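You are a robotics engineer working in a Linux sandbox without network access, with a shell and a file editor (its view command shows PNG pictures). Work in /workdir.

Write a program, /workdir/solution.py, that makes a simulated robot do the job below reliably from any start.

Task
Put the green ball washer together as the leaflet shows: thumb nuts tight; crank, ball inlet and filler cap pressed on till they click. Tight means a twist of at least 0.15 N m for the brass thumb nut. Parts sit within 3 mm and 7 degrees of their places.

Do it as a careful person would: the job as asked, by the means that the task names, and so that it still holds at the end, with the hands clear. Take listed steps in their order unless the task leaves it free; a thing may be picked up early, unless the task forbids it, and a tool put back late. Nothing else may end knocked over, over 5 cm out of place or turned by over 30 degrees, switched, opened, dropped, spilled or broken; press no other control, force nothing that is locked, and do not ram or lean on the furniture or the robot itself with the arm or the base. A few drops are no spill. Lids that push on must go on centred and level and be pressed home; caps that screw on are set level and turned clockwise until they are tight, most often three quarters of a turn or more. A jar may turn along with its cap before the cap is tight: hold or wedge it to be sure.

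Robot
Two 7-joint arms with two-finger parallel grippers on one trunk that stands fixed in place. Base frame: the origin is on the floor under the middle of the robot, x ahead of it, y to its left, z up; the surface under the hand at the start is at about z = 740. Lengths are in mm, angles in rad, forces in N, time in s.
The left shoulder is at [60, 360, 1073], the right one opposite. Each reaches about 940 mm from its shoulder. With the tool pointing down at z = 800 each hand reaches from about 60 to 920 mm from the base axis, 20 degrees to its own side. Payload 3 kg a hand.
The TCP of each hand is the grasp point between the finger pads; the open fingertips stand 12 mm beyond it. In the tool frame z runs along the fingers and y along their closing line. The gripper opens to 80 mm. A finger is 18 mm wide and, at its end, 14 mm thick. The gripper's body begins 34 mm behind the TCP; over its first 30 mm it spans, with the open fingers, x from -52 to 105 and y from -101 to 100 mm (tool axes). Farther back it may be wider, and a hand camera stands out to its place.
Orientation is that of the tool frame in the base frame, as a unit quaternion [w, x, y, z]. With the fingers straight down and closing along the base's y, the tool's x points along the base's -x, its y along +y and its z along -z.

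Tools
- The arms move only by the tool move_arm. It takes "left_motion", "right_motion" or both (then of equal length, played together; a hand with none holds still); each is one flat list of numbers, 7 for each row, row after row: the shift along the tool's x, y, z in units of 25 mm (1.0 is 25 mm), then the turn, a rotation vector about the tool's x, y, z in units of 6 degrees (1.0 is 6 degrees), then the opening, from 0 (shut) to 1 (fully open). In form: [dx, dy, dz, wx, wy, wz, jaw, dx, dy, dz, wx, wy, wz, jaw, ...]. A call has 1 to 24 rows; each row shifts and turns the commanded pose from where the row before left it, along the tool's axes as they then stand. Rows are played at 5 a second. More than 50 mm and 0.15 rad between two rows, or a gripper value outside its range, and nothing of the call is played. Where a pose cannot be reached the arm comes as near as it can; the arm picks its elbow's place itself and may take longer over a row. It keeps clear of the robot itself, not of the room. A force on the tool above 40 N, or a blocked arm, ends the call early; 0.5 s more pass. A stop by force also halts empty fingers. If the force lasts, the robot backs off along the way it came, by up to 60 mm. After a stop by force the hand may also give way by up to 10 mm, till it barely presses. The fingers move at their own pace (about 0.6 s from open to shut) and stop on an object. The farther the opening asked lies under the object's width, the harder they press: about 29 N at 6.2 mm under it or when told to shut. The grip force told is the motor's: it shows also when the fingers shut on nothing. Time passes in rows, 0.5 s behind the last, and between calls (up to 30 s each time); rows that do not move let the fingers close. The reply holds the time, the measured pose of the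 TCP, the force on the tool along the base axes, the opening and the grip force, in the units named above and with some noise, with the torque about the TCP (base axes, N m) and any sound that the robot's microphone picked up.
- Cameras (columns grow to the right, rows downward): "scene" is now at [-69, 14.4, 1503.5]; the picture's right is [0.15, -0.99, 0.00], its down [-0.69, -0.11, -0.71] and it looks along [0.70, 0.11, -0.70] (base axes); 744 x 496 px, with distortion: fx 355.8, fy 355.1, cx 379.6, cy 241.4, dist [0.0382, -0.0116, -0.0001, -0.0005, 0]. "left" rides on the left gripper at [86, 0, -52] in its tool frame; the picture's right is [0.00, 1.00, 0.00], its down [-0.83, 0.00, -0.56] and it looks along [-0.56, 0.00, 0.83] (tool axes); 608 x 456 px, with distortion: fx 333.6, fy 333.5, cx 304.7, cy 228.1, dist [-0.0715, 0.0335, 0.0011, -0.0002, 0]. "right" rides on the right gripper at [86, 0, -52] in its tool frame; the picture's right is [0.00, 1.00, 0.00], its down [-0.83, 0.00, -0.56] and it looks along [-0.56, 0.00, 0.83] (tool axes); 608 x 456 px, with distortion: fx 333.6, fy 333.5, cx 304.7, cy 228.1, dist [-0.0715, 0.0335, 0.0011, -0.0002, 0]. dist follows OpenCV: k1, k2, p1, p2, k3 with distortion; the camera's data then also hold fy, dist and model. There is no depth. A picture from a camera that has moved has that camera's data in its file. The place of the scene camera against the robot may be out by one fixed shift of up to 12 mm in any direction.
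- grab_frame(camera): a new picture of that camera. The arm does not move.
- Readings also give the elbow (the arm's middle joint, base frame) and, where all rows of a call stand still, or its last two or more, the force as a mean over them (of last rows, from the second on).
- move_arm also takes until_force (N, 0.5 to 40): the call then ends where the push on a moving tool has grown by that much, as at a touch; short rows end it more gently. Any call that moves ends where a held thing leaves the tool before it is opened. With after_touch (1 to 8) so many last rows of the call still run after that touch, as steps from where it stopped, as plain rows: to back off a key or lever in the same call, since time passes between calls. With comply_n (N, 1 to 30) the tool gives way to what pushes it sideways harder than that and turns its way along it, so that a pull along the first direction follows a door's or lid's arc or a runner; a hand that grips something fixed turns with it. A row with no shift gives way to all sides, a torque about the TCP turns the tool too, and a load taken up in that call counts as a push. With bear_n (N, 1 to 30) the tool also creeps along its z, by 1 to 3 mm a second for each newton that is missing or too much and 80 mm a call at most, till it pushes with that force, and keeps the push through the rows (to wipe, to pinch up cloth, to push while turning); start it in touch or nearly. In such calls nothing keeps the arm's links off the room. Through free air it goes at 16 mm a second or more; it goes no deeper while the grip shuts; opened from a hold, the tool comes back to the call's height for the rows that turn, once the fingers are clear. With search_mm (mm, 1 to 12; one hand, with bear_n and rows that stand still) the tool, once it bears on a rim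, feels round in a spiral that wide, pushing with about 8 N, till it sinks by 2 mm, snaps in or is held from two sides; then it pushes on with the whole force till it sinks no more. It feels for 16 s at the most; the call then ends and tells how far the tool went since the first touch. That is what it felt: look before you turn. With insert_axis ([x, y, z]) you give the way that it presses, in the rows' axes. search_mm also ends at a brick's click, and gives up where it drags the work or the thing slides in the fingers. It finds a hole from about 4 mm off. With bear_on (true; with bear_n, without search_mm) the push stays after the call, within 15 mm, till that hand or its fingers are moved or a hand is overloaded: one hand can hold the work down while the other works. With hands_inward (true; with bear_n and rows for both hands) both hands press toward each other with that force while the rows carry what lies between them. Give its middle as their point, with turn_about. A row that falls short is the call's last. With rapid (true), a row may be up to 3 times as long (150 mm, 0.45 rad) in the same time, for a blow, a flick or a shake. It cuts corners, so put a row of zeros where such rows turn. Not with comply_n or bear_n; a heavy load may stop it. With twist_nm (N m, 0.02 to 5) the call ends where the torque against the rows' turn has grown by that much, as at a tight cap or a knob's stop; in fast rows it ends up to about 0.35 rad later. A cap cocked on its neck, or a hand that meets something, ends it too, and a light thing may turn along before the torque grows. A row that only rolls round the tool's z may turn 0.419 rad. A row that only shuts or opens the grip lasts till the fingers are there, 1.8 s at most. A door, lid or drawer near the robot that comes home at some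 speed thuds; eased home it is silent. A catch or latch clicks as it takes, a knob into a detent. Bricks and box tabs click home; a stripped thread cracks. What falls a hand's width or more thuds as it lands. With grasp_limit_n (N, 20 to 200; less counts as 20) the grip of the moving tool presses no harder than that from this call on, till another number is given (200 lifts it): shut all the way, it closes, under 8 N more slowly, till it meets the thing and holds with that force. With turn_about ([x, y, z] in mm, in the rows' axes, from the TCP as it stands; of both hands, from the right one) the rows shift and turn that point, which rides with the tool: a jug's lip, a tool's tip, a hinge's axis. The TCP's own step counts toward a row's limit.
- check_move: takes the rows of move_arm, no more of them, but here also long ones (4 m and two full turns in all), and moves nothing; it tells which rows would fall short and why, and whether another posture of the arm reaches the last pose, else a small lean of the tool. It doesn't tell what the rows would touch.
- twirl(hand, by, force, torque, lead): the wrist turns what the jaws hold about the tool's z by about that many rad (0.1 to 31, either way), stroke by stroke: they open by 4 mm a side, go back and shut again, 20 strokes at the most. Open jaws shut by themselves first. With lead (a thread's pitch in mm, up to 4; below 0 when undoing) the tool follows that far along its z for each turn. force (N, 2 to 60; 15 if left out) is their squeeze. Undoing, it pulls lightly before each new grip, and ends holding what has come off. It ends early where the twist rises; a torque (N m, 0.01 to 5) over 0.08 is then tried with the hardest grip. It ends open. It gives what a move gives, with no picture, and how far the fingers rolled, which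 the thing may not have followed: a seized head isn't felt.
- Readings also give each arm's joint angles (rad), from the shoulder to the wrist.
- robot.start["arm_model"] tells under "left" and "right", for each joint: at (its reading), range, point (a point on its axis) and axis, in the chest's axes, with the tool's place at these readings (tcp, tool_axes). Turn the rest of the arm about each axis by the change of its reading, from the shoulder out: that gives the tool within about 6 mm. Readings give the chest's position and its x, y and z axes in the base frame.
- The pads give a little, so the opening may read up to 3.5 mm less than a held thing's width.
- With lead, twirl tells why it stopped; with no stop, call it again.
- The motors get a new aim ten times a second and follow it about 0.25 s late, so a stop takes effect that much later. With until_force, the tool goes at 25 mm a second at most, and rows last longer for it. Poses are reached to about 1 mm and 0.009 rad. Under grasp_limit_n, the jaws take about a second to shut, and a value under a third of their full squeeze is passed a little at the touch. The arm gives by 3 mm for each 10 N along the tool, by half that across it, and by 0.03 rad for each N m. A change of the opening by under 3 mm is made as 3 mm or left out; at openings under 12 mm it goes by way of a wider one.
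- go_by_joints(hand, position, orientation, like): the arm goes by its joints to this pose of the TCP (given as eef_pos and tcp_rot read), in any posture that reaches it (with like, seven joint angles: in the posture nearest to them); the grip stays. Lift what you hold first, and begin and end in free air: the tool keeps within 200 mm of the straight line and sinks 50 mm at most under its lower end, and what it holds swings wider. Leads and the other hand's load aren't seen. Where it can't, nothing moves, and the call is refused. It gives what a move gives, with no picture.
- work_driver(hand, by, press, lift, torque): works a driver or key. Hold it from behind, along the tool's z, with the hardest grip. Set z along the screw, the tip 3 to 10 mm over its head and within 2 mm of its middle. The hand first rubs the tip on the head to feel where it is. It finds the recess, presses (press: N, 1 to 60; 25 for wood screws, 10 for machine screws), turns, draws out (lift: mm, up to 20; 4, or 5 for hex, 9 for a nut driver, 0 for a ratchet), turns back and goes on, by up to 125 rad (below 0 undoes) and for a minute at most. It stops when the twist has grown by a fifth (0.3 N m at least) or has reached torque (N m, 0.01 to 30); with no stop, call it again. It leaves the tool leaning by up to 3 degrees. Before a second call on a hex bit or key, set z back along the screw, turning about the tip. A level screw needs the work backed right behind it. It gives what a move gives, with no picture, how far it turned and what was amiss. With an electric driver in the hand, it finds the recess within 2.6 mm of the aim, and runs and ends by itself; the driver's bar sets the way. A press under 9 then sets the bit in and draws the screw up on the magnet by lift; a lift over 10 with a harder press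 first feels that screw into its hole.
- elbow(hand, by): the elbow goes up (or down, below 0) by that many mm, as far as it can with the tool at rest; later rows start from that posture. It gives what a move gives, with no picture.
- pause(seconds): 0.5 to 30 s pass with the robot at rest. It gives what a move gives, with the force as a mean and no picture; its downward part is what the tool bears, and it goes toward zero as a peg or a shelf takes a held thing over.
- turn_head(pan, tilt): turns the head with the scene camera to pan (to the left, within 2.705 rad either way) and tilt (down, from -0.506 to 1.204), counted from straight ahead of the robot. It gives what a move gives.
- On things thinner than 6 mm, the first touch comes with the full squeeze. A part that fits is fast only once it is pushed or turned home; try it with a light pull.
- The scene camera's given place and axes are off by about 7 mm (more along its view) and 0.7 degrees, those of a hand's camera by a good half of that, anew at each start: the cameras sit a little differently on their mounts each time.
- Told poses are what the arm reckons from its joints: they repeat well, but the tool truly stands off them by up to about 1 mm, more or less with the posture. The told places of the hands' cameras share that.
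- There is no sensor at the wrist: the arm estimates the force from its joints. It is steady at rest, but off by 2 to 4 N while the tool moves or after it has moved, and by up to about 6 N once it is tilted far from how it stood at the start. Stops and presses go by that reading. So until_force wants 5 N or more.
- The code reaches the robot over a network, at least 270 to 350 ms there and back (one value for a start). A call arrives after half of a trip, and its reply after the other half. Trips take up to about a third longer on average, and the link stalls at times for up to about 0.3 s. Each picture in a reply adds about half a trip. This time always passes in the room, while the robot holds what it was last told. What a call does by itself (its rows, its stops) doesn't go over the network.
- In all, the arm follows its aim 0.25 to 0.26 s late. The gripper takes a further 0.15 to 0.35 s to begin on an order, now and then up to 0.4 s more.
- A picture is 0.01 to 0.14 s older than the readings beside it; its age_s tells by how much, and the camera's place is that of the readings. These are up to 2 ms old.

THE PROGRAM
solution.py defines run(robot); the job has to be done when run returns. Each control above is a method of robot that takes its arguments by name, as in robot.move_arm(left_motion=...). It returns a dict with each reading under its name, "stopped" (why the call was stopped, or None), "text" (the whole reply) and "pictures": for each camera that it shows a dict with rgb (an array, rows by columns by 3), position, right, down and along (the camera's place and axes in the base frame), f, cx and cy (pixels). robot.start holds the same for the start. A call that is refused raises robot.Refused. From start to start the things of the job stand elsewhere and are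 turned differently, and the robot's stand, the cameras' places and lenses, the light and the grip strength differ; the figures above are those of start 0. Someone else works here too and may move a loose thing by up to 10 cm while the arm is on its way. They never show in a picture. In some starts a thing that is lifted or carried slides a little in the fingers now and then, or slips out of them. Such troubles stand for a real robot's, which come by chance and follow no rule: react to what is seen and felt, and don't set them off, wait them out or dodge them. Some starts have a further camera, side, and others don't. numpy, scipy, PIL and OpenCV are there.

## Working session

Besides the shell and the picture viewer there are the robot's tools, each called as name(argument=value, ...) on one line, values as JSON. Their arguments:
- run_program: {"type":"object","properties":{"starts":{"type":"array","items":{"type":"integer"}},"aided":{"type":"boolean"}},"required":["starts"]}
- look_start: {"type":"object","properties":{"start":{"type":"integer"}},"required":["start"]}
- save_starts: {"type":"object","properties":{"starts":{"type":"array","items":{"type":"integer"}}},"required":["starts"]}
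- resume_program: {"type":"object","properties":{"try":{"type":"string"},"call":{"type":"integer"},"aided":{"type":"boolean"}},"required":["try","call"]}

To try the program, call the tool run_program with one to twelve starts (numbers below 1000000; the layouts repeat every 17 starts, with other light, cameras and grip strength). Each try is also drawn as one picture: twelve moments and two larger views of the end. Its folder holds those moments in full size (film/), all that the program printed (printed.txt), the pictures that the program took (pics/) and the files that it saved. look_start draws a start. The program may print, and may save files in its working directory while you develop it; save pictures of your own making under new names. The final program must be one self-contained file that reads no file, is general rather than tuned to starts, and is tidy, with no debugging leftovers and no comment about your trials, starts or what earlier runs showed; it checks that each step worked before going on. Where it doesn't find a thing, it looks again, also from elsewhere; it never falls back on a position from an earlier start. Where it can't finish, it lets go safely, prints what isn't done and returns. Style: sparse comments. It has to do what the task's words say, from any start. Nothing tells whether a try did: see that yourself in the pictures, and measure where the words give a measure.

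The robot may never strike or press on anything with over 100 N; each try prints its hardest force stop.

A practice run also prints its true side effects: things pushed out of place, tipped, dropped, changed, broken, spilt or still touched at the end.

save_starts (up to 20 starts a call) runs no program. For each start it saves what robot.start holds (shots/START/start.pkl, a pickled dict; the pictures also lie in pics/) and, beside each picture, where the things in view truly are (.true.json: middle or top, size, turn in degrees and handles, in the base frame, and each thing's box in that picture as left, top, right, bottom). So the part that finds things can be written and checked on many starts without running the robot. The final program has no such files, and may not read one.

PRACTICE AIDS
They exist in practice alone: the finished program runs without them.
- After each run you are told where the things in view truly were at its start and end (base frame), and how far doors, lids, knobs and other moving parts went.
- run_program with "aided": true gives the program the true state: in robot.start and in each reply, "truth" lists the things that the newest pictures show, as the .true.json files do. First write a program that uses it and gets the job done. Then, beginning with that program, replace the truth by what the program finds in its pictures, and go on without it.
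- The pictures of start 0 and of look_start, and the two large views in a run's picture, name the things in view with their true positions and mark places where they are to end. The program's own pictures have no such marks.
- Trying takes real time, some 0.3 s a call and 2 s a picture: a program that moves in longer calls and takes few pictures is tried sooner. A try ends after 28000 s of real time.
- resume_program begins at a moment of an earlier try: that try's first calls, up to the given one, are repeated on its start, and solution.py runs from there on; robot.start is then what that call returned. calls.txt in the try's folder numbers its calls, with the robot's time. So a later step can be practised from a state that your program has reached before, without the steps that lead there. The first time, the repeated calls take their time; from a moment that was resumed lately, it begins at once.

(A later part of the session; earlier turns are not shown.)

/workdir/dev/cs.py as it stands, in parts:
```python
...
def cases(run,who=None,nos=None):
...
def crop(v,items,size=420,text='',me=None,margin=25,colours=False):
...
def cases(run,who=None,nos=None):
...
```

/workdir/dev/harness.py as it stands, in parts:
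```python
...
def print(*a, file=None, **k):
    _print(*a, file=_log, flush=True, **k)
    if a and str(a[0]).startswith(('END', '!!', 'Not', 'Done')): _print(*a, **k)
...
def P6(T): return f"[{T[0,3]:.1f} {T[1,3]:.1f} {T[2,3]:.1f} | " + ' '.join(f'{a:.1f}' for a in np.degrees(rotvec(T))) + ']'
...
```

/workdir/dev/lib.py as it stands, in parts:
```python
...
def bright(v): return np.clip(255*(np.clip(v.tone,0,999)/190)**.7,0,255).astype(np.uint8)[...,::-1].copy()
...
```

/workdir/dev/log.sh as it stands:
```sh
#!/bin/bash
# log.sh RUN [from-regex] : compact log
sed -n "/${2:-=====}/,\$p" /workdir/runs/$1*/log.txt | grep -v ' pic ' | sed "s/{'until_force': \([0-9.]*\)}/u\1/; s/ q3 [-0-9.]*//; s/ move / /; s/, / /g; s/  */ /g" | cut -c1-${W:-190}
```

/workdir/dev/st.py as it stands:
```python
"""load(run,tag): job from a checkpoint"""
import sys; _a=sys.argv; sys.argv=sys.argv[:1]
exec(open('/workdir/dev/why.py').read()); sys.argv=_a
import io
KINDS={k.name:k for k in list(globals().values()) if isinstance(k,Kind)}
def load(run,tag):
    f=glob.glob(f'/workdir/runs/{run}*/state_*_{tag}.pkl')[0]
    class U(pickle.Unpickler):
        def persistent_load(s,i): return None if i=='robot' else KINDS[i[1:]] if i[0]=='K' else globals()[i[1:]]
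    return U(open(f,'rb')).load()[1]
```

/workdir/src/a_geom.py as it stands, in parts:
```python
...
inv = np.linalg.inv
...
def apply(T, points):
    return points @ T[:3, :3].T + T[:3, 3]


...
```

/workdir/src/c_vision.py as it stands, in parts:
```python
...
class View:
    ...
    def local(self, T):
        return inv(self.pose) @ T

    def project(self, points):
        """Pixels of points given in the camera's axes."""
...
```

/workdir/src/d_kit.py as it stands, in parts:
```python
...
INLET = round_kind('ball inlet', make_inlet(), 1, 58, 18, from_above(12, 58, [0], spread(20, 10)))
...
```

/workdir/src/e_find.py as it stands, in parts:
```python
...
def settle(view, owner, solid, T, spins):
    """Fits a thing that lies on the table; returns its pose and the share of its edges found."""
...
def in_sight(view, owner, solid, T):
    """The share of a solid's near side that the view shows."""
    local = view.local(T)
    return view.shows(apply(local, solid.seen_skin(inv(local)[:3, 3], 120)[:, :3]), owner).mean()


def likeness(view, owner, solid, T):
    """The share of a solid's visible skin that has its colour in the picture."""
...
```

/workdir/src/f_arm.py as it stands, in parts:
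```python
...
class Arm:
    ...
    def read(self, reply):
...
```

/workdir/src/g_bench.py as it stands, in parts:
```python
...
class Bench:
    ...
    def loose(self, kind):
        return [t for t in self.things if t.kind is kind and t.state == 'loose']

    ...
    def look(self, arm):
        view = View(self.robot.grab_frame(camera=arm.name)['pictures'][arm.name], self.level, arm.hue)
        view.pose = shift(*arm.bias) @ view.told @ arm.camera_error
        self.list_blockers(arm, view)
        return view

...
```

```bash
cd /workdir; export OMP_NUM_THREADS=1 OPENBLAS_NUM_THREADS=1; grep -n -B2 'LOST ball inlet' runs/038_start205/log.txt | grep pic | head -3; cat > /tmp/t1.py <<'E'
exec(open('/workdir/dev/cs.py').read())
L=open('/workdir/runs/038_start205/log.txt').read().split('\n')
nos=[int(L[i-1].split()[0][1:]) for i,l in enumerate(L) if 'LOST ball inlet' in l and ' pic ' in L[i-1]][1:3]
ims=[]
for st,no,who,job,arm,seat in cases('038_start205',['observe'],nos):
    b=job.bench; v=b.look(arm); t=b.loose(INLET)[0]
    pose,share=settle(v,t,t.kind.solid,t.pose,True); print(no,in_sight(v,t,t.kind.solid,t.pose),share,likeness(v,t,t.kind.solid,v.local(pose)),P6(pose),P6(t.pose))
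    ims+=[crop(v,[(t.kind.solid,v.local(t.pose)),(t.kind.solid,v.local(pose))],me=t,size=500,margin=60),crop(v,[(t.kind.solid,v.local(pose))],me=t,colours=True,size=500,margin=60)]
cv2.imwrite('/workdir/v/a.png',np.hstack(ims[:3]))
E
python3 /tmp/t1.py
```

```text
544-  #332 pic right
556-  #340 pic right
572-  #350 pic right
340 1.0 0.23023669516240203 0.8247978436657682 [599 297 770|101 42 -101] [599 301 770|101 42 -101]
350 1.0 0.28569791552519835 0.8706199460916442 [599 299 770|102 40 -102] [600 302 770|101 41 -101]
```

View /workdir/v/a.png

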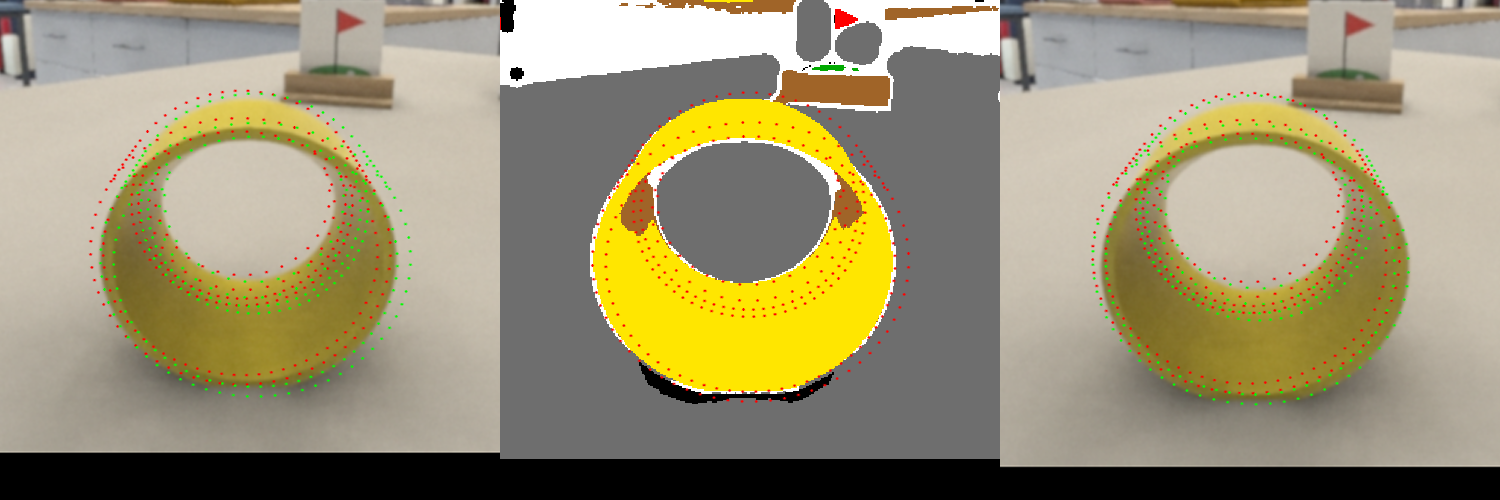

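```bash
cd /workdir; export OMP_NUM_THREADS=1 OPENBLAS_NUM_THREADS=1; W=130 dev/log.sh 038_start204 '===== roller' | head -22; W=130 dev/log.sh 038_start213 '===== sign' | grep -v '^ #' | head -20;  W=130 dev/log.sh 038_start214 '===== sign' | grep -v '^ #.*g0.[0-9]' | head -90; cat > /tmp/t1.py <<'E'
exec(open('/workdir/dev/cs.py').read())
ims=[]
for run,p in (('038_start204',(719,30,811)),('038_start213',(859,510,754)),('038_start214',(723,54,874))):
    cs=list(cases(run,['observe']))[-30:]; best=[]
    for st,no,who,job,arm,seat in cs:
        v=job.bench.look(arm); q=apply(inv(v.pose),np.array([p],float))
        uv=v.project(q)[0]
        if (uv>70).all() and (uv<v.size-90).all(): best.append((np.linalg.norm(q),no,v,uv))
    best.sort(key=lambda b:b[0]); row=[]
    for r,no,v,uv in best[:1]+best[2:3]+best[5:6]:
        k=450/(170*333/r); im=cv2.warpAffine(bright(v),np.array([[-k,0,225+uv[0]*k],[0,-k,225+uv[1]*k]]),(450,450),flags=cv2.INTER_CUBIC); cv2.putText(im,str(no),(3,14),0,.5,(0,255,255),1); row.append(im)
    ims.append(np.hstack(row+[row[0]*0]*(3-len(row))))
cv2.imwrite('/workdir/v/a.png',np.vstack(ims))
E
python3 /tmp/t1.py
```

```text
===== roller
PLAN roller 0.1s cost 2.3 right w44 tool [803.2 -155.7 790.9 | 0.0 -0.0 13.7] -> [719.3 50.7 826.3 | -0.0 -0.0 -0.0]
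 #217 571s l n19 [429.0 469.9 1021.3] F[0.2 1.5 -0.2] o19.6 g0.1 
 #218 575s r n18 [803.9 -156.0 841.4] F[-0.3 1.7 -0.4] o55.8 g0.0 
 spot roller [ 805.1 -165.7 772.4] up [0 0 1] yaw 14 0.84+0.70 vis 1.00 range 148 next [0 0 1] 0.75+0.52
 observe 0.7s +roller 
 #220 577s r n1 [803.9 -156.4 841.7] F[-0.5 1.3 -0.6] o55.8 g0.0 
 #221 580s r n11 [803.8 -156.6 791.8] F[0.1 1.5 2.0] o55.8 g0.6 u10 
 #222 582s r n1 [803.7 -156.7 791.6] F[0.0 1.0 1.6] o43.7 g33.2 
 fit roller [0.6 -0.0 -0.9 | 0.2 -0.0 0.1] share 0.75 like 0.97
 #224 585s r n10 [802.9 -156.9 866.1] F[-0.1 1.1 -3.0] o43.9 g33.0 
 fit roller [0.0 0.1 -0.2 | 0.2 0.0 -0.0] share 0.76 like 0.95
 #226 590s r n16 [719.3 40.1 915.3] F[0.2 1.0 -1.4] o43.9 g33.1 
 #227 592s r n2 [719.2 40.2 915.6] F[-0.2 1.4 -0.4] o57.8 g0.0 
DROP roller [719.2 40.1 895.4 | 0.0 -0.3 0.5] from [ 803. -156. 772.]
 #228 594s r n2 [719.1 40.3 915.5] F[-0.4 1.5 -0.3] o0.0 g24.9 
Trouble: the roller slipped out of the fingers.
 #229 596s r n5 [719.8 40.3 945.4] F[0.9 0.6 -1.3] o0.0 g25.3 
 #230 597s r n4 [687.7 32.7 924.4] F[-0.4 0.7 1.3] o79.6 g0.0 
 observe 1.6s cran0.0 
 #232 602s r n12 [712.4 16.6 886.4] F[-0.1 1.0 0.5] o79.6 g0.0 
 observe 0.1s 
===== sign
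PLAN sign 0.3s cost 0.3 left w60 tool [826.7 497.7 807.8 | 0.0 -0.0 4.5] -> [725.2 148.7 907.6 | 0.0 -0.0 0.2]
 observe 0.1s sign0.6 
 fit sign [-0.3 -0.2 -0.0 | 0.2 -0.4 -2.1] share 0.57 like 0.91
 fit sign [-0.3 -0.1 -0.0 | -0.1 -0.7 2.0] share 0.64 like 0.85
DROP sign [822.3 486.7 884.0 | 0.3 -1.0 4.5] from [826. 498. 746.]
Trouble: the sign slipped out of the fingers.
 spot sign [862.6 514.4 742.8] up [1 0 0] yaw -89 0.60+0.64 vis 0.77 range 290 next [1 0 0] 0.60+0.64
 observe 1.2s pad0.0 
 spot sign [857.5 508.7 742.8] up [1 0 0] yaw 1 0.49+0.67 vis 0.66 range 229 next [1 0 0] 0.49+0.67
 spot sign [857.5 509.2 742.8] up [1 0 0] yaw -179 0.38+0.93 vis 0.65 range 229 next [1 0 0] 0.38+0.93
 spot sign [857.5 509.4 742.8] up [1 0 0] yaw 1 0.40+0.76 vis 0.67 range 229 next [1 0 0] 0.40+0.76
 observe 2.0s pad0.0 
 spot sign [858.9 517.6 742.8] up [1 0 0] yaw -17 0.48+0.55 vis 0.76 range 250 next [1 0 0] 0.48+0.55
 observe 1.0s 
 spot sign [869. 510.6 742.8] up [1 0 0] yaw 71 0.60+0.49 vis 0.68 range 444 next [1 0 0] 0.60+0.49
 observe 1.1s 
 spot sign [862.3 516.2 742.8] up [1 0 0] yaw 91 0.56+0.60 vis 0.73 range 350 next [1 0 0] 0.56+0.60
 observe 0.6s pad0.0 pad0.1 
 observe 0.3s pad1.0 pad0.4 
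===== sign
PLAN sign 0.2s cost 0.6 left w60 tool [800.9 419.1 807.7 | 0.0 -0.0 25.1] -> [724.8 48.5 907.5 | -0.0 -0.0 -0.6]
 spot brush pad [796.1 330.1 770.5] up [0 0 1] yaw 20 0.88+0.95 vis 1.00 range 163 
 observe 0.4s sign0.7 +brush pad 
 #369 900s l n1 [800.6 419.1 808.7] F[1.6 1.3 0.2] o59.6 g28.1 
 fit sign [0.1 0.0 -0.0 | -0.0 -0.4 -0.2] share 0.92 like 0.93
 #371 903s l n10 [800.6 418.6 878.1] F[2.8 0.8 -1.6] o59.6 g27.5 
 fit sign [0.0 -0.0 -0.0 | -0.0 -0.4 -0.1] share 0.94 like 0.85
 #373 908s l n14 [763.5 234.1 961.0] F[3.2 1.5 -1.0] o59.6 g28.3 
DROP sign [763.5 233.8 898.1 | 0.2 -0.6 12.3] from [800. 419. 746.]
 #375 911s l n2 [763.6 233.6 961.1] F[3.2 2.1 -1.2] o0.0 g22.6 
Trouble: the sign slipped out of the fingers.
 #376 913s l n5 [763.3 233.8 991.1] F[0.9 1.9 -1.1] o0.0 g22.2 
 spot sign [798.8 241.6 742.7] up [1 0 0] yaw 12 0.59+0.97 vis 1.00 range 286 next [-1 0 0] 0.61+0.94
 observe 1.4s pad0.7 pad0.0 +sign 
PLAN sign 11.0s NONE
PLAN sign 10.6s NONE
PLAN sign 10.2s NONE
PLAN sign 11.3s NONE
 spot sign [799.2 241.5 742.7] up [-1 0 0] yaw 12 0.66+0.97 vis 1.00 range 200 next [1 0 0] 0.62+0.97
 observe 1.3s pad0.7 pad0.6 +sign 
PLAN sign 10.8s cost 40.3 left w60 STOPOVER tool [809.8 243.9 757.1 | 47.7 5.2 -161.2] -> [531.3 -78.5 757.1 | 13.0 31.3 -43.7]
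 spot brush pad [868.4 178.9 770.5] up [0 0 1] yaw -19 0.87+0.96 vis 1.00 range 180 
 observe 0.3s pad0.8 sign0.6 +brush pad 
 #387 976s l n1 [810.9 243.4 755.5] F[3.2 -0.2 -1.6] o58.8 g28.0 
 #388 979s l n12 [810.3 244.0 867.1] F[3.2 2.0 -3.3] o58.8 g28.2 
 #389 985s l n24 [530.4 -78.3 915.7] F[5.1 0.1 -1.0] o58.8 g27.8 
 #390 988s l n13 [531.8 -78.7 852.2] F[3.7 -1.8 -1.3] o58.8 g27.5 u12.0 
 observe 0.0s 
 #392 993s l n19 [531.0 -77.4 759.8] F[2.7 0.7 -0.9] o58.8 g28.1 u10 
 #393 995s l n4 [531.0 -77.5 755.9] F[2.9 1.1 -1.1] o58.8 g28.1 u6 
PLAN sign 0.3s cost 14.0 right w60 tool [527.6 -74.9 757.0 | -55.8 23.1 125.3] -> [710.6 48.7 896.4 | -0.2 -42.0 -0.6]
 observe 0.8s cran0.5 bear1.0 bear0.0 nut0.0 sign0.6 
 #402 1020s r n1 [528.6 -73.8 755.6] F[-0.4 1.3 2.8] o58.8 g28.3 
 fit sign [0.0 0.2 -0.5 | 0.4 -0.1 0.0] share 0.77 like 0.87
 #404 1024s r n12 [529.0 -74.6 866.9] F[0.3 2.5 1.8] o58.8 g27.9 
 fit sign [0.0 -0.0 -0.0 | -0.1 -0.2 -0.0] share 0.76 like 0.85
 #406 1031s r n24 [666.2 17.7 960.9] F[0.2 1.3 1.2] o58.8 g28.0 
 #407 1033s r n6 [712.4 48.5 959.9] F[1.3 0.2 0.4] o58.8 g27.9 
 #408 1036s r n7 [712.7 48.5 926.7] F[1.7 -0.1 1.5] o58.8 g27.7 u12.0 
 fit sign [1.4 0.2 0.0 | 0.2 0.1 0.2] share 0.78 like 0.85
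 SLID [0.1 0.2 -0.0 | 0.2 -2.4 0.0] 1.68 first 1.63
 washer [-1.6 -1.01 -0.07] [0.46 0.69]
 #410 1038s r n1 [711.3 47.2 928.0] F[1.2 0.6 1.0] o58.8 g28.5 
 fit sign [0.2 -0.1 0.0 | -0.0 0.2 -0.8] share 0.74 like 0.83
 washer [-0.24 -0.45 -0.03] [0.37 0.69]
 #412 1040s r n2 [711.1 47.1 920.9] F[-0.1 0.5 1.6] o58.8 g27.9 
 #413 1042s r n3 [709.8 46.7 920.4] F[-0.3 0.4 1.3] o58.8 g27.7 
 #414 1043s r n3 [710.8 47.3 920.8] F[0.2 1.3 1.9] o58.8 g27.9 
 #415 1044s r n3 [710.7 47.2 920.6] F[0.4 1.0 1.9] o58.8 g28.0 
 #416 1046s r n8 [710.9 47.6 916.3] F[0.4 0.0 1.6] o58.8 g28.1 u8 stopped in row 3 (right hand): TOUCH
 rise 0.0 left 19.0
 #417 1063s r n3 [713.2 48.7 915.5] F[0.8 4.2 7.4] o58.8 g27.9 {'bear_n': 6 'search_mm': 3 'insert_axis': [0.6370779149337202 0.01
 SEARCHED [ 2.71 1.69 18.16]
 #418 1065s r n10 [713.7 47.5 914.9] F[-0.2 2.2 2.1] o58.8 g27.5 u8 stopped in row 5 (right hand): TOUCH
 #419 1066s r n3 [713.0 46.1 927.4] F[0.3 1.3 -0.8] o58.8 g28.1 
 fit sign [-1.6 -0.0 -0.0 | 0.0 0.1 0.3] share 0.30 like 0.84
 SLID [-0.3 0.1 -3.3 | -0.0 5.1 0.0] 1.68 first 1.63
 washer [0.14 0.1 0. ] [0.35 0.66]
 #421 1068s r n1 [709.6 45.9 929.4] F[0.5 0.8 0.6] o58.8 g27.6 
 fit sign [-0.4 -0.1 -0.0 | -0.3 0.4 0.8] share 0.77 like 0.76
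 washer [-0.2 -0.11 -0.07] [0.55 0.61]
 #423 1070s r n2 [708.9 46.5 922.7] F[0.3 1.6 1.6] o58.8 g27.4 
 #424 1072s r n3 [709.1 46.3 922.5] F[0.0 1.5 1.5] o58.8 g27.9 
 #425 1073s r n3 [709.7 47.7 922.8] F[0.3 1.4 0.9] o58.8 g27.3 
 #426 1074s r n3 [709.5 46.9 922.6] F[0.3 1.6 1.3] o58.8 g27.5 
 #427 1076s r n8 [710.0 46.9 918.4] F[0.4 0.4 1.7] o58.8 g27.4 u8 stopped in row 3 (right hand): TOUCH
 rise 0.0 left 19.0
 #428 1095s r n3 [710.0 54.0 896.2] F[0.3 0.1 2.7] o58.8 g27.6 {'bear_n': 6 'search_mm': 4 'insert_axis': [0.7078133019025514 0.00
 SEARCHED [ 0.72 6.87 -3.2 ]
 #429 1096s r n2 [710.0 54.1 898.6] F[-0.4 0.2 1.4] o58.8 g27.9 u8 
 washer [-0.66 0.36 0.04] [0.42 0.35]
 seated 1.24 [0.2 0.2 7.8 | 1.4 0.1 0.2] False []
 washer [2.72 0.66 0.22] [0.69 0.74]
 seated 1.21 [0.1 0.0 3.4 | -0.0 0.2 -0.2] False []
 washer [ 0.89 -0.17 -0. ] [0.75 0.81]
 seated 1.07 [0.2 -0.0 14.6 | -0.1 0.3 0.1] False []
 washer [ 0.02 0.72 -0.08] [0.44 0.75]
 seated 0.92 [0.2 0.1 4.7 | -0.1 0.3 0.2] False []
Trouble: the sign is not in its seat.
 observe 0.9s cran0.0 
 spot sign [473.4 14.4 742.7] up [1 0 0] yaw 89 0.50+0.77 vis 0.36 range 341 next [1 0 0] 0.50+0.77
 spot sign [474. 83.8 742.7] up [1 0 0] yaw 90 0.50+0.59 vis 0.37 range 362 next [1 0 0] 0.50+0.58
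 observe 3.7s bear1.0 
 spot sign [474.4 19.2 742.7] up [1 0 0] yaw -90 0.51+0.65 vis 0.35 range 357 next [1 0 0] 0.51+0.65
 observe 1.2s pad0.0 
 spot sign [467.9 -22.5 742.7] up [1 0 0] yaw 180 0.46+0.82 vis 0.30 range 326 next [1 0 0] 0.46+0.82
 spot sign [ 473.5 -386.1 742.7] up [1 0 0] yaw 90 0.49+0.72 vis 0.33 range 327 next [1 0 0] 0.49+0.72
 spot sign [473.1 -88.1 742.7] up [1 0 0] yaw -90 0.51+0.75 vis 0.37 range 293 next [1 0 0] 0.51+0.75
 observe 2.2s cran0.0 bear0.0 bear0.0 nut0.0 
```

View /workdir/v/a.png

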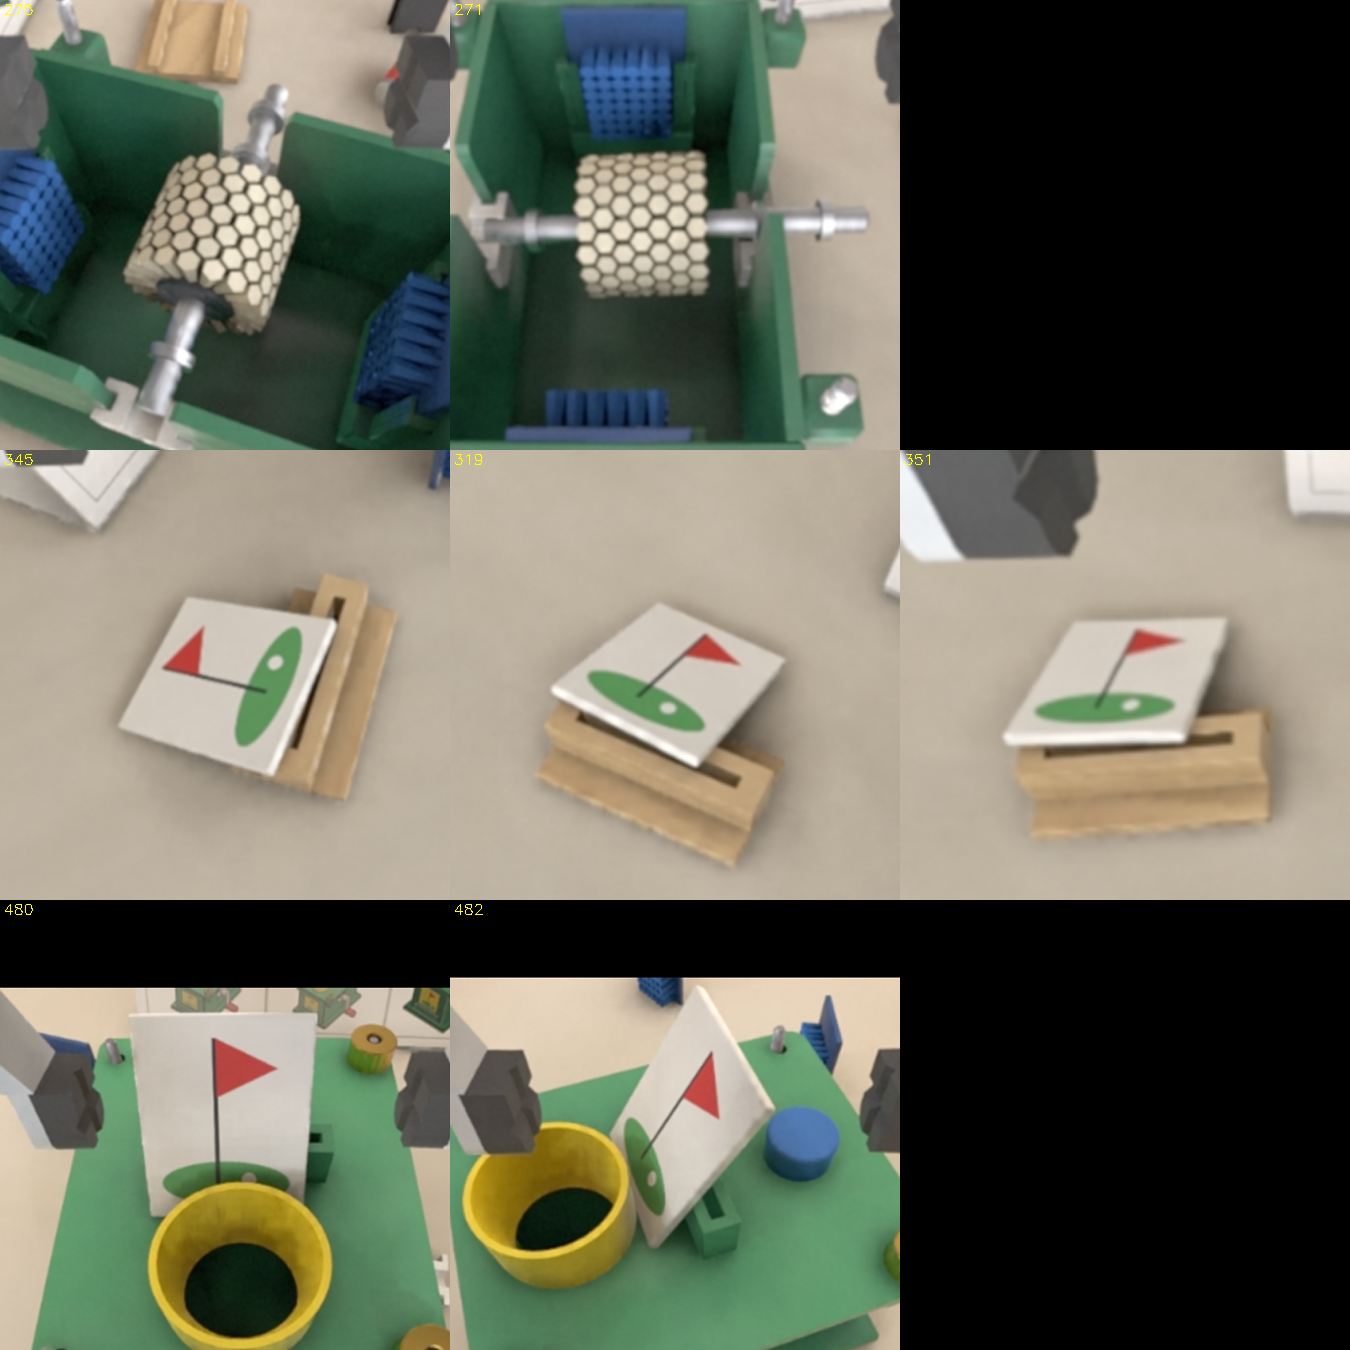

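```bash
cd /workdir; python3 - <<'E'
import glob,re,collections,numpy as np
D=collections.defaultdict(list)
for f in sorted(glob.glob('runs/03[1348]*/log.txt')):
    seat=None
    for l in open(f):
        if l.startswith('====='): seat=l[6:].strip().split()[-1]
        if 'SEARCHED' in l and '[' in l:
            v=np.array(l.split('[')[1].split(']')[0].split(),float); D[seat].append((round(np.hypot(v[0],v[2] if seat=='crank' else v[1]),1),round(v[1] if seat=='crank' else v[2],1),f.split('start')[1][:3]))
for k,v in D.items(): print(k,len(v),[ (float(a),float(b),c) for a,b,c in sorted(v)[::-1][:9]])
E
grep -n -B8 -A4 'above 40\|overload\|more than 40\|40 N' runs/038_start209/log.txt | grep -v ' pic ' | cut -c1-220 | head -40
```

```text
pad 32 [(3.8, 8.5, '120'), (2.6, 10.2, '137'), (2.2, 15.2, '147'), (2.2, 10.7, '147'), (1.7, 10.8, '115'), (1.5, 15.0, '127'), (1.5, 13.8, '146'), (1.3, 11.1, '152'), (1.2, 13.0, '126')]
bearing 35 [(6.3, -0.3, '124'), (4.0, 1.6, '124'), (2.5, 31.8, '124'), (1.9, -0.3, '125'), (1.8, 0.9, '131'), (1.6, 0.8, '124'), (1.6, 0.4, '212'), (1.6, 0.2, '150'), (1.6, -0.3, '215')]
nut 40 [(7.0, -0.1, '118'), (6.0, 12.5, '118'), (5.8, 0.2, '118'), (4.9, 11.0, '118'), (4.6, 10.9, '122'), (3.9, 11.6, '118'), (3.4, 6.4, '153'), (3.2, 13.6, '122'), (3.2, 12.0, '118')]
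lid 18 [(6.0, -2.3, '126'), (5.6, 15.9, '120'), (5.2, -0.4, '124'), (4.0, -0.6, '121'), (3.5, 15.6, '124'), (3.0, 13.2, '122'), (2.7, 14.0, '126'), (2.6, 16.0, '120'), (2.2, -0.0, '131')]
cap 14 [(2.5, 2.0, '131'), (2.5, 1.9, '145'), (2.4, 1.7, '126'), (2.3, 1.5, '138'), (2.1, 1.4, '205'), (2.1, 1.3, '120'), (2.0, 1.6, '121'), (2.0, 1.4, '140'), (2.0, 1.4, '123')]
sign 9 [(6.9, -3.2, '214'), (3.3, -0.1, '126'), (3.2, 18.2, '214'), (1.6, 0.8, '123'), (1.4, -0.3, '125'), (1.2, 7.2, '121'), (1.2, 0.5, '131'), (1.1, 0.3, '153'), (0.4, 0.1, '120')]
crank 3 [(3.8, -12.0, '125'), (2.0, -5.4, '124'), (1.9, -1.2, '125')]
inlet 1 [(2.1, 1.3, '131')]
345-PLAN filler cap 29.9s cost 51.4 left w30 STOPOVER tool [788.6 340.2 759.6 | -0.0 -0.0 -57.2] -> [568.6 -204.7 759.6 | -0.0 -0.0 -45.0]
346-  #207 516s move l n10 [788.6, 340.2, 841.8] F[-3.1, -1.4, -0.3]  o42.0 g0.0 q3 0.2  
348-     spot filler cap [787.1 342.5 755.6] up [-1  0  0] yaw -61 0.85+0.77 vis 1.00 range 167 next [0 0 1] 0.84+0.60
349-     observe 0.4s +filler cap 
350-  #209 518s move l n1 [788.6, 340.4, 841.7] F[-3.1, -0.6, 1.7]  o42.0 g0.1 q3 0.2  
351-  #210 523s move l n17 [788.9, 340.0, 760.6] F[-0.8, 0.0, 0.7]  o42.0 g0.0 q3 0.1 {'until_force': 10} 
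352-  #211 524s move l n1 [788.7, 340.0, 760.2] F[-0.9, 0.1, 0.6]  o28.8 g34.3 q3 0.1  
353:  #212 526s move l n12 [788.8, 339.6, 782.2] F[-2.2, 0.3, 1.0]  o10.1 g3.7 q3 0.2  stopped in row 6 (left hand): the force on the tool passed its limit at 40 N (the readings are from after the stop); the commanded po
354-Trouble: the filler cap slipped out of the fingers.
355-  #213 528s move l n5 [788.8, 339.7, 810.5] F[-1.9, 0.3, -0.9]  o0.0 g26.9 q3 0.2  
356-  #214 531s move l n11 [755.7, 344.1, 916.3] F[-2.6, -2.0, 0.1]  o79.7 g0.0 q3 0.0  
```

```bash
cd /workdir; for s in 207 214; do grep -B9 -A7 'fingers missed the ball inlet' runs/038_start$s/log.txt | grep -v ' pic ' | cut -c1-150; echo; done; grep -n 'spot lower\|LOST lower' runs/038_start213/log.txt | cut -c1-150 | head
```

```text
  #236 549s move l n12 [610.5, 393.5, 841.3] F[-1.8, 1.5, 0.4]  o69.5 g0.1 q3 -0.0 {'until_force': 12.0} 
     spot ball inlet [611.  393.  756.1] up [0 0 1] yaw 0 0.88+0.78 vis 1.00 range 164 
     observe 0.1s +ball inlet 
  #238 550s move l n1 [610.5, 393.5, 841.5] F[-1.6, 1.6, 0.4]  o69.5 g0.2 q3 -0.0  
  #239 554s move l n16 [611.0, 393.5, 765.0] F[-0.1, 0.2, 1.7]  o69.5 g0.1 q3 -0.0 {'until_force': 10} 
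  #240 556s move l n1 [610.9, 393.6, 765.1] F[-0.3, 0.2, 1.6]  o0.0 g29.2 q3 -0.0  
  #241 558s move l n1 [610.9, 393.6, 765.0] F[-0.2, 0.1, 1.7]  o70.2 g0.0 q3 -0.0  
  #242 560s move l n10 [610.5, 393.2, 841.6] F[-0.4, 1.7, -0.3]  o70.2 g0.0 q3 -0.1  
Trouble: the fingers missed the ball inlet.
PLAN ball inlet 0.5s cost 2.6 left w58  tool [611.0 393.0 766.0 | -0.0 10.0 0.0] -> [673.9 49.4 863.8 | 2.6 9.8 -29.8]
  #243 563s move l n4 [610.7, 392.7, 841.9] F[1.0, 0.5, -0.1]  o70.2 g0.0 q3 -0.1  
     spot ball inlet [545.4 350.2 756.1] up [0 0 1] yaw -0 0.84+0.69 vis 1.00 range 160 
     observe 0.1s +ball inlet LOST ball inlet [611.03 393.03 756.05]
PLAN ball inlet 0.4s cost 2.6 left w58  tool [545.4 350.2 766.0 | 0.0 10.0 -0.0] -> [673.9 49.4 863.8 | 2.6 9.8 -29.8]
  #245 566s move l n5 [546.1, 349.8, 841.7] F[-0.2, 0.2, 0.7]  o70.2 g0.0 q3 -0.0  

  #323 808s move l n12 [629.1, 391.4, 841.8] F[2.7, 0.4, 0.2]  o69.6 g0.0 q3 -0.1 {'until_force': 12.0} 
     spot ball inlet [628.5 391.4 756.2] up [0 0 1] yaw -0 0.89+0.80 vis 1.00 range 164 
     observe 0.1s pad0.6 +ball inlet 
  #325 810s move l n1 [629.0, 391.4, 841.8] F[2.8, 0.5, 0.2]  o69.6 g0.0 q3 -0.1  
  #326 814s move l n16 [628.9, 391.9, 765.1] F[3.2, 0.2, -0.7]  o69.6 g0.0 q3 -0.1 {'until_force': 10} 
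  #327 816s move l n1 [628.8, 391.8, 764.9] F[3.3, 0.2, -0.7]  o0.0 g21.9 q3 -0.1  
  #328 817s move l n1 [628.8, 391.8, 764.9] F[3.3, 0.2, -0.7]  o69.6 g0.1 q3 -0.1  
  #329 820s move l n10 [628.1, 391.8, 841.8] F[3.4, 1.5, -0.8]  o69.6 g0.0 q3 -0.1  
Trouble: the fingers missed the ball inlet.
PLAN ball inlet 0.4s cost 2.6 left w58  tool [628.5 391.4 766.1 | 0.0 10.0 -0.0] -> [673.0 49.3 863.9 | 2.7 9.8 -30.7]
  #330 822s move l n4 [628.2, 391.9, 842.2] F[4.5, -0.6, 0.8]  o69.6 g0.1 q3 -0.1  
     spot ball inlet [556.3 322.4 756.2] up [0 0 1] yaw -0 0.86+0.71 vis 1.00 range 169 
     observe 0.1s +ball inlet LOST ball inlet [628.48 391.43 756.17]
PLAN ball inlet 0.4s cost 2.7 left w58  tool [556.3 322.4 766.1 | 0.0 10.0 -0.0] -> [673.0 49.3 863.9 | 2.7 9.8 -30.7]
  #332 825s move l n5 [556.3, 322.8, 841.9] F[2.1, 0.8, 0.6]  o69.6 g0.1 q3 -0.1  

43:     spot lower bearing [742.6 -31.3 748.9] up [0 0 1] yaw 149 0.82+0.87 vis 1.00 range 338 
44:     spot lower bearing [ 862.6 -451.8  748.9] up [0 0 1] yaw 177 0.51+0.66 vis 0.26 range 547 
45:     spot lower bearing [941.6  37.4 748.9] up [0 0 1] yaw 9 0.47+0.60 vis 0.71 range 502 
49:     spot lower bearing [757.4  32.4 748.9] up [0 0 1] yaw 145 0.80+0.94 vis 1.00 range 296 
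237:     spot lower bearing [741.7 -31.6 748.8] up [0 0 1] yaw 148 0.86+0.87 vis 1.00 range 201 
257:     spot lower bearing [ 870.7 -130.6  748.8] up [0 0 1] yaw 117 0.60+0.84 vis 0.79 range 369 
258:     observe 1.1s roll0.5 cran0.5 bear0.0 bear1.6 bear0.0 nut0.0 +thumb nut +lower bearing LOST lower bearing [741.67 -31.64 748.77]
375:     spot lower bearing [ 868.7 -130.2  748.8] up [0 0 1] yaw 119 0.83+0.83 vis 1.00 range 321 
```

```bash
cd /workdir; export OMP_NUM_THREADS=1 OPENBLAS_NUM_THREADS=1; sed -n 236,258p runs/038_start213/log.txt | grep -v ' pic ' | cut -c1-150; sed -n 335,345p runs/038_start209/log.txt | cut -c1-150; sed -n 356,364p runs/038_start209/log.txt | cut -c1-150; cat > /tmp/t1.py <<'E'
exec(open('/workdir/dev/cs.py').read())
ims=[]
for st,no,who,job,arm,seat in cases('038_start209',['observe'],[208,215]):
    ims.append(bright(job.bench.look(arm))[::-1,::-1])
cv2.imwrite('/workdir/v/a.png',np.hstack(ims))
E
python3 /tmp/t1.py
```

```text
     spot thumb nut [599.1 -94.2 746.8] up [ 0  0 -1] yaw 0 0.82+0.89 vis 1.00 range 146 next [0 0 1] 0.82+0.89
     spot lower bearing [741.7 -31.6 748.8] up [0 0 1] yaw 148 0.86+0.87 vis 1.00 range 201 
     observe 0.8s nut0.2 bear1.2 bear2.0 bear0.4 +thumb nut +lower bearing 
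  #127 316s move l n1 [668.2, -88.7, 841.8] F[-0.7, 0.3, 0.1]  o34.1 g0.0 q3 0.2  
  #128 320s move l n18 [667.8, -89.1, 755.9] F[0.5, 1.3, 2.0]  o34.1 g0.1 q3 0.2 {'until_force': 10} 
  #129 321s move l n1 [667.8, -89.1, 755.9] F[0.5, 1.2, 1.9]  o20.5 g33.1 q3 0.2  
     fit thumb nut [-0.9 -0.1 -0.0 | 0.0 0.3 0.0] share 0.83 like 0.84
  #131 325s move l n12 [667.6, -89.3, 866.3] F[0.2, -0.8, -0.2]  o20.5 g33.1 q3 0.2  
     fit thumb nut [0.0 -0.1 -0.0 | -0.0 0.3 0.0] share 0.83 like 0.83
  #133 329s move l n8 [722.9, -13.1, 900.3] F[0.0, 0.7, 0.7]  o20.5 g32.9 q3 0.2  
  #134 330s move l n2 [723.2, -13.5, 899.9] F[-0.1, 1.0, 0.6]  o36.3 g0.1 q3 0.2  heard: thud
DROP thumb nut [722.4 -13.2 884.9 | 0.1 0.4 -23.4] from [668. -89. 741.]
  #135 332s move l n2 [723.2, -13.5, 899.8] F[-0.2, 1.0, 0.6]  o0.0 g22.2 q3 0.2  
Trouble: the thumb nut slipped out of the fingers.
  #136 334s move l n5 [723.2, -13.7, 930.1] F[-1.4, -0.7, 0.6]  o0.0 g22.6 q3 0.2  
  #137 339s move l n22 [428.8, 469.7, 1019.8] F[0.2, -1.5, 0.3]  o0.0 g23.1 q3 -0.1  
  #138 344s move r n18 [690.7, -15.7, 913.3] F[0.0, -0.6, 1.3]  o79.7 g0.1 q3 0.4  
     spot thumb nut [751.4 -30.2 746.8] up [ 0  0 -1] yaw 0 0.75+0.94 vis 1.00 range 276 next [0 0 1] 0.75+0.94
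     spot lower bearing [ 870.7 -130.6  748.8] up [0 0 1] yaw 117 0.60+0.84 vis 0.79 range 369 
     observe 1.1s roll0.5 cran0.5 bear0.0 bear1.6 bear0.0 nut0.0 +thumb nut +lower bearing LOST lower bearing [741.67 -31.64 748.77]
  #201 476s move l n10 [777.9, 358.3, 853.3] F[-3.3, -0.9, -1.1]  o28.6 g34.5 q3 0.0  
  #202 478s move l n2 [777.7, 358.4, 852.9] F[-2.4, -1.5, 0.0]  o43.5 g0.0 q3 0.0  heard: thud
DROP filler cap [776.0 358.9 830.0 | 0.1 -0.3 -14.9] from [777. 358. 741.]
  #203 479s move l n2 [777.8, 358.4, 852.9] F[-2.3, -1.5, 0.1]  o0.0 g26.7 q3 0.0  
Trouble: the filler cap slipped out of the fingers.
  #204 481s move l n5 [777.6, 358.0, 882.6] F[-1.1, -0.2, 1.4]  o0.0 g27.5 q3 0.0  
  #205 483s move l n5 [745.5, 361.3, 917.8] F[-1.1, -0.2, 0.1]  o79.9 g0.1 q3 0.0  
  #206 pic left
     spot filler cap [787.  342.7 755.6] up [-1  0  0] yaw -57 0.77+0.88 vis 1.00 range 262 next [ 0  0 -1] 0.72+0.62
     observe 0.4s pad0.0 pad0.8 +filler cap 
PLAN filler cap 29.9s cost 51.4 left w30 STOPOVER tool [788.6 340.2 759.6 | -0.0 -0.0 -57.2] -> [568.6 -204.7 759.6 | -0.0 -0.0 -45.0]
  #214 531s move l n11 [755.7, 344.1, 916.3] F[-2.6, -2.0, 0.1]  o79.7 g0.0 q3 0.0  
  #215 pic left
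     spot filler cap [779.2 336.3 755.6] up [-1  0  0] yaw -55 0.77+0.92 vis 1.00 range 253 next [ 0  0 -1] 0.69+0.57
     observe 0.3s pad0.0 pad0.5 +filler cap 
PLAN filler cap 33.2s cost 51.8 left w30 STOPOVER tool [780.3 334.9 759.4 | -8.6 -16.6 -54.4] -> [567.7 -203.8 759.4 | -7.1 -17.1 -44.6]
  #216 565s move l n11 [780.6, 334.2, 841.2] F[-1.5, -1.9, 2.9]  o41.7 g0.2 q3 0.3  
  #217 pic left
     spot filler cap [779.1 337.2 755.6] up [-1  0  0] yaw -55 0.85+0.84 vis 1.00 range 149 next [-1  0  0] 0.86+0.56
     observe 0.4s pad0.6 +filler cap 
```

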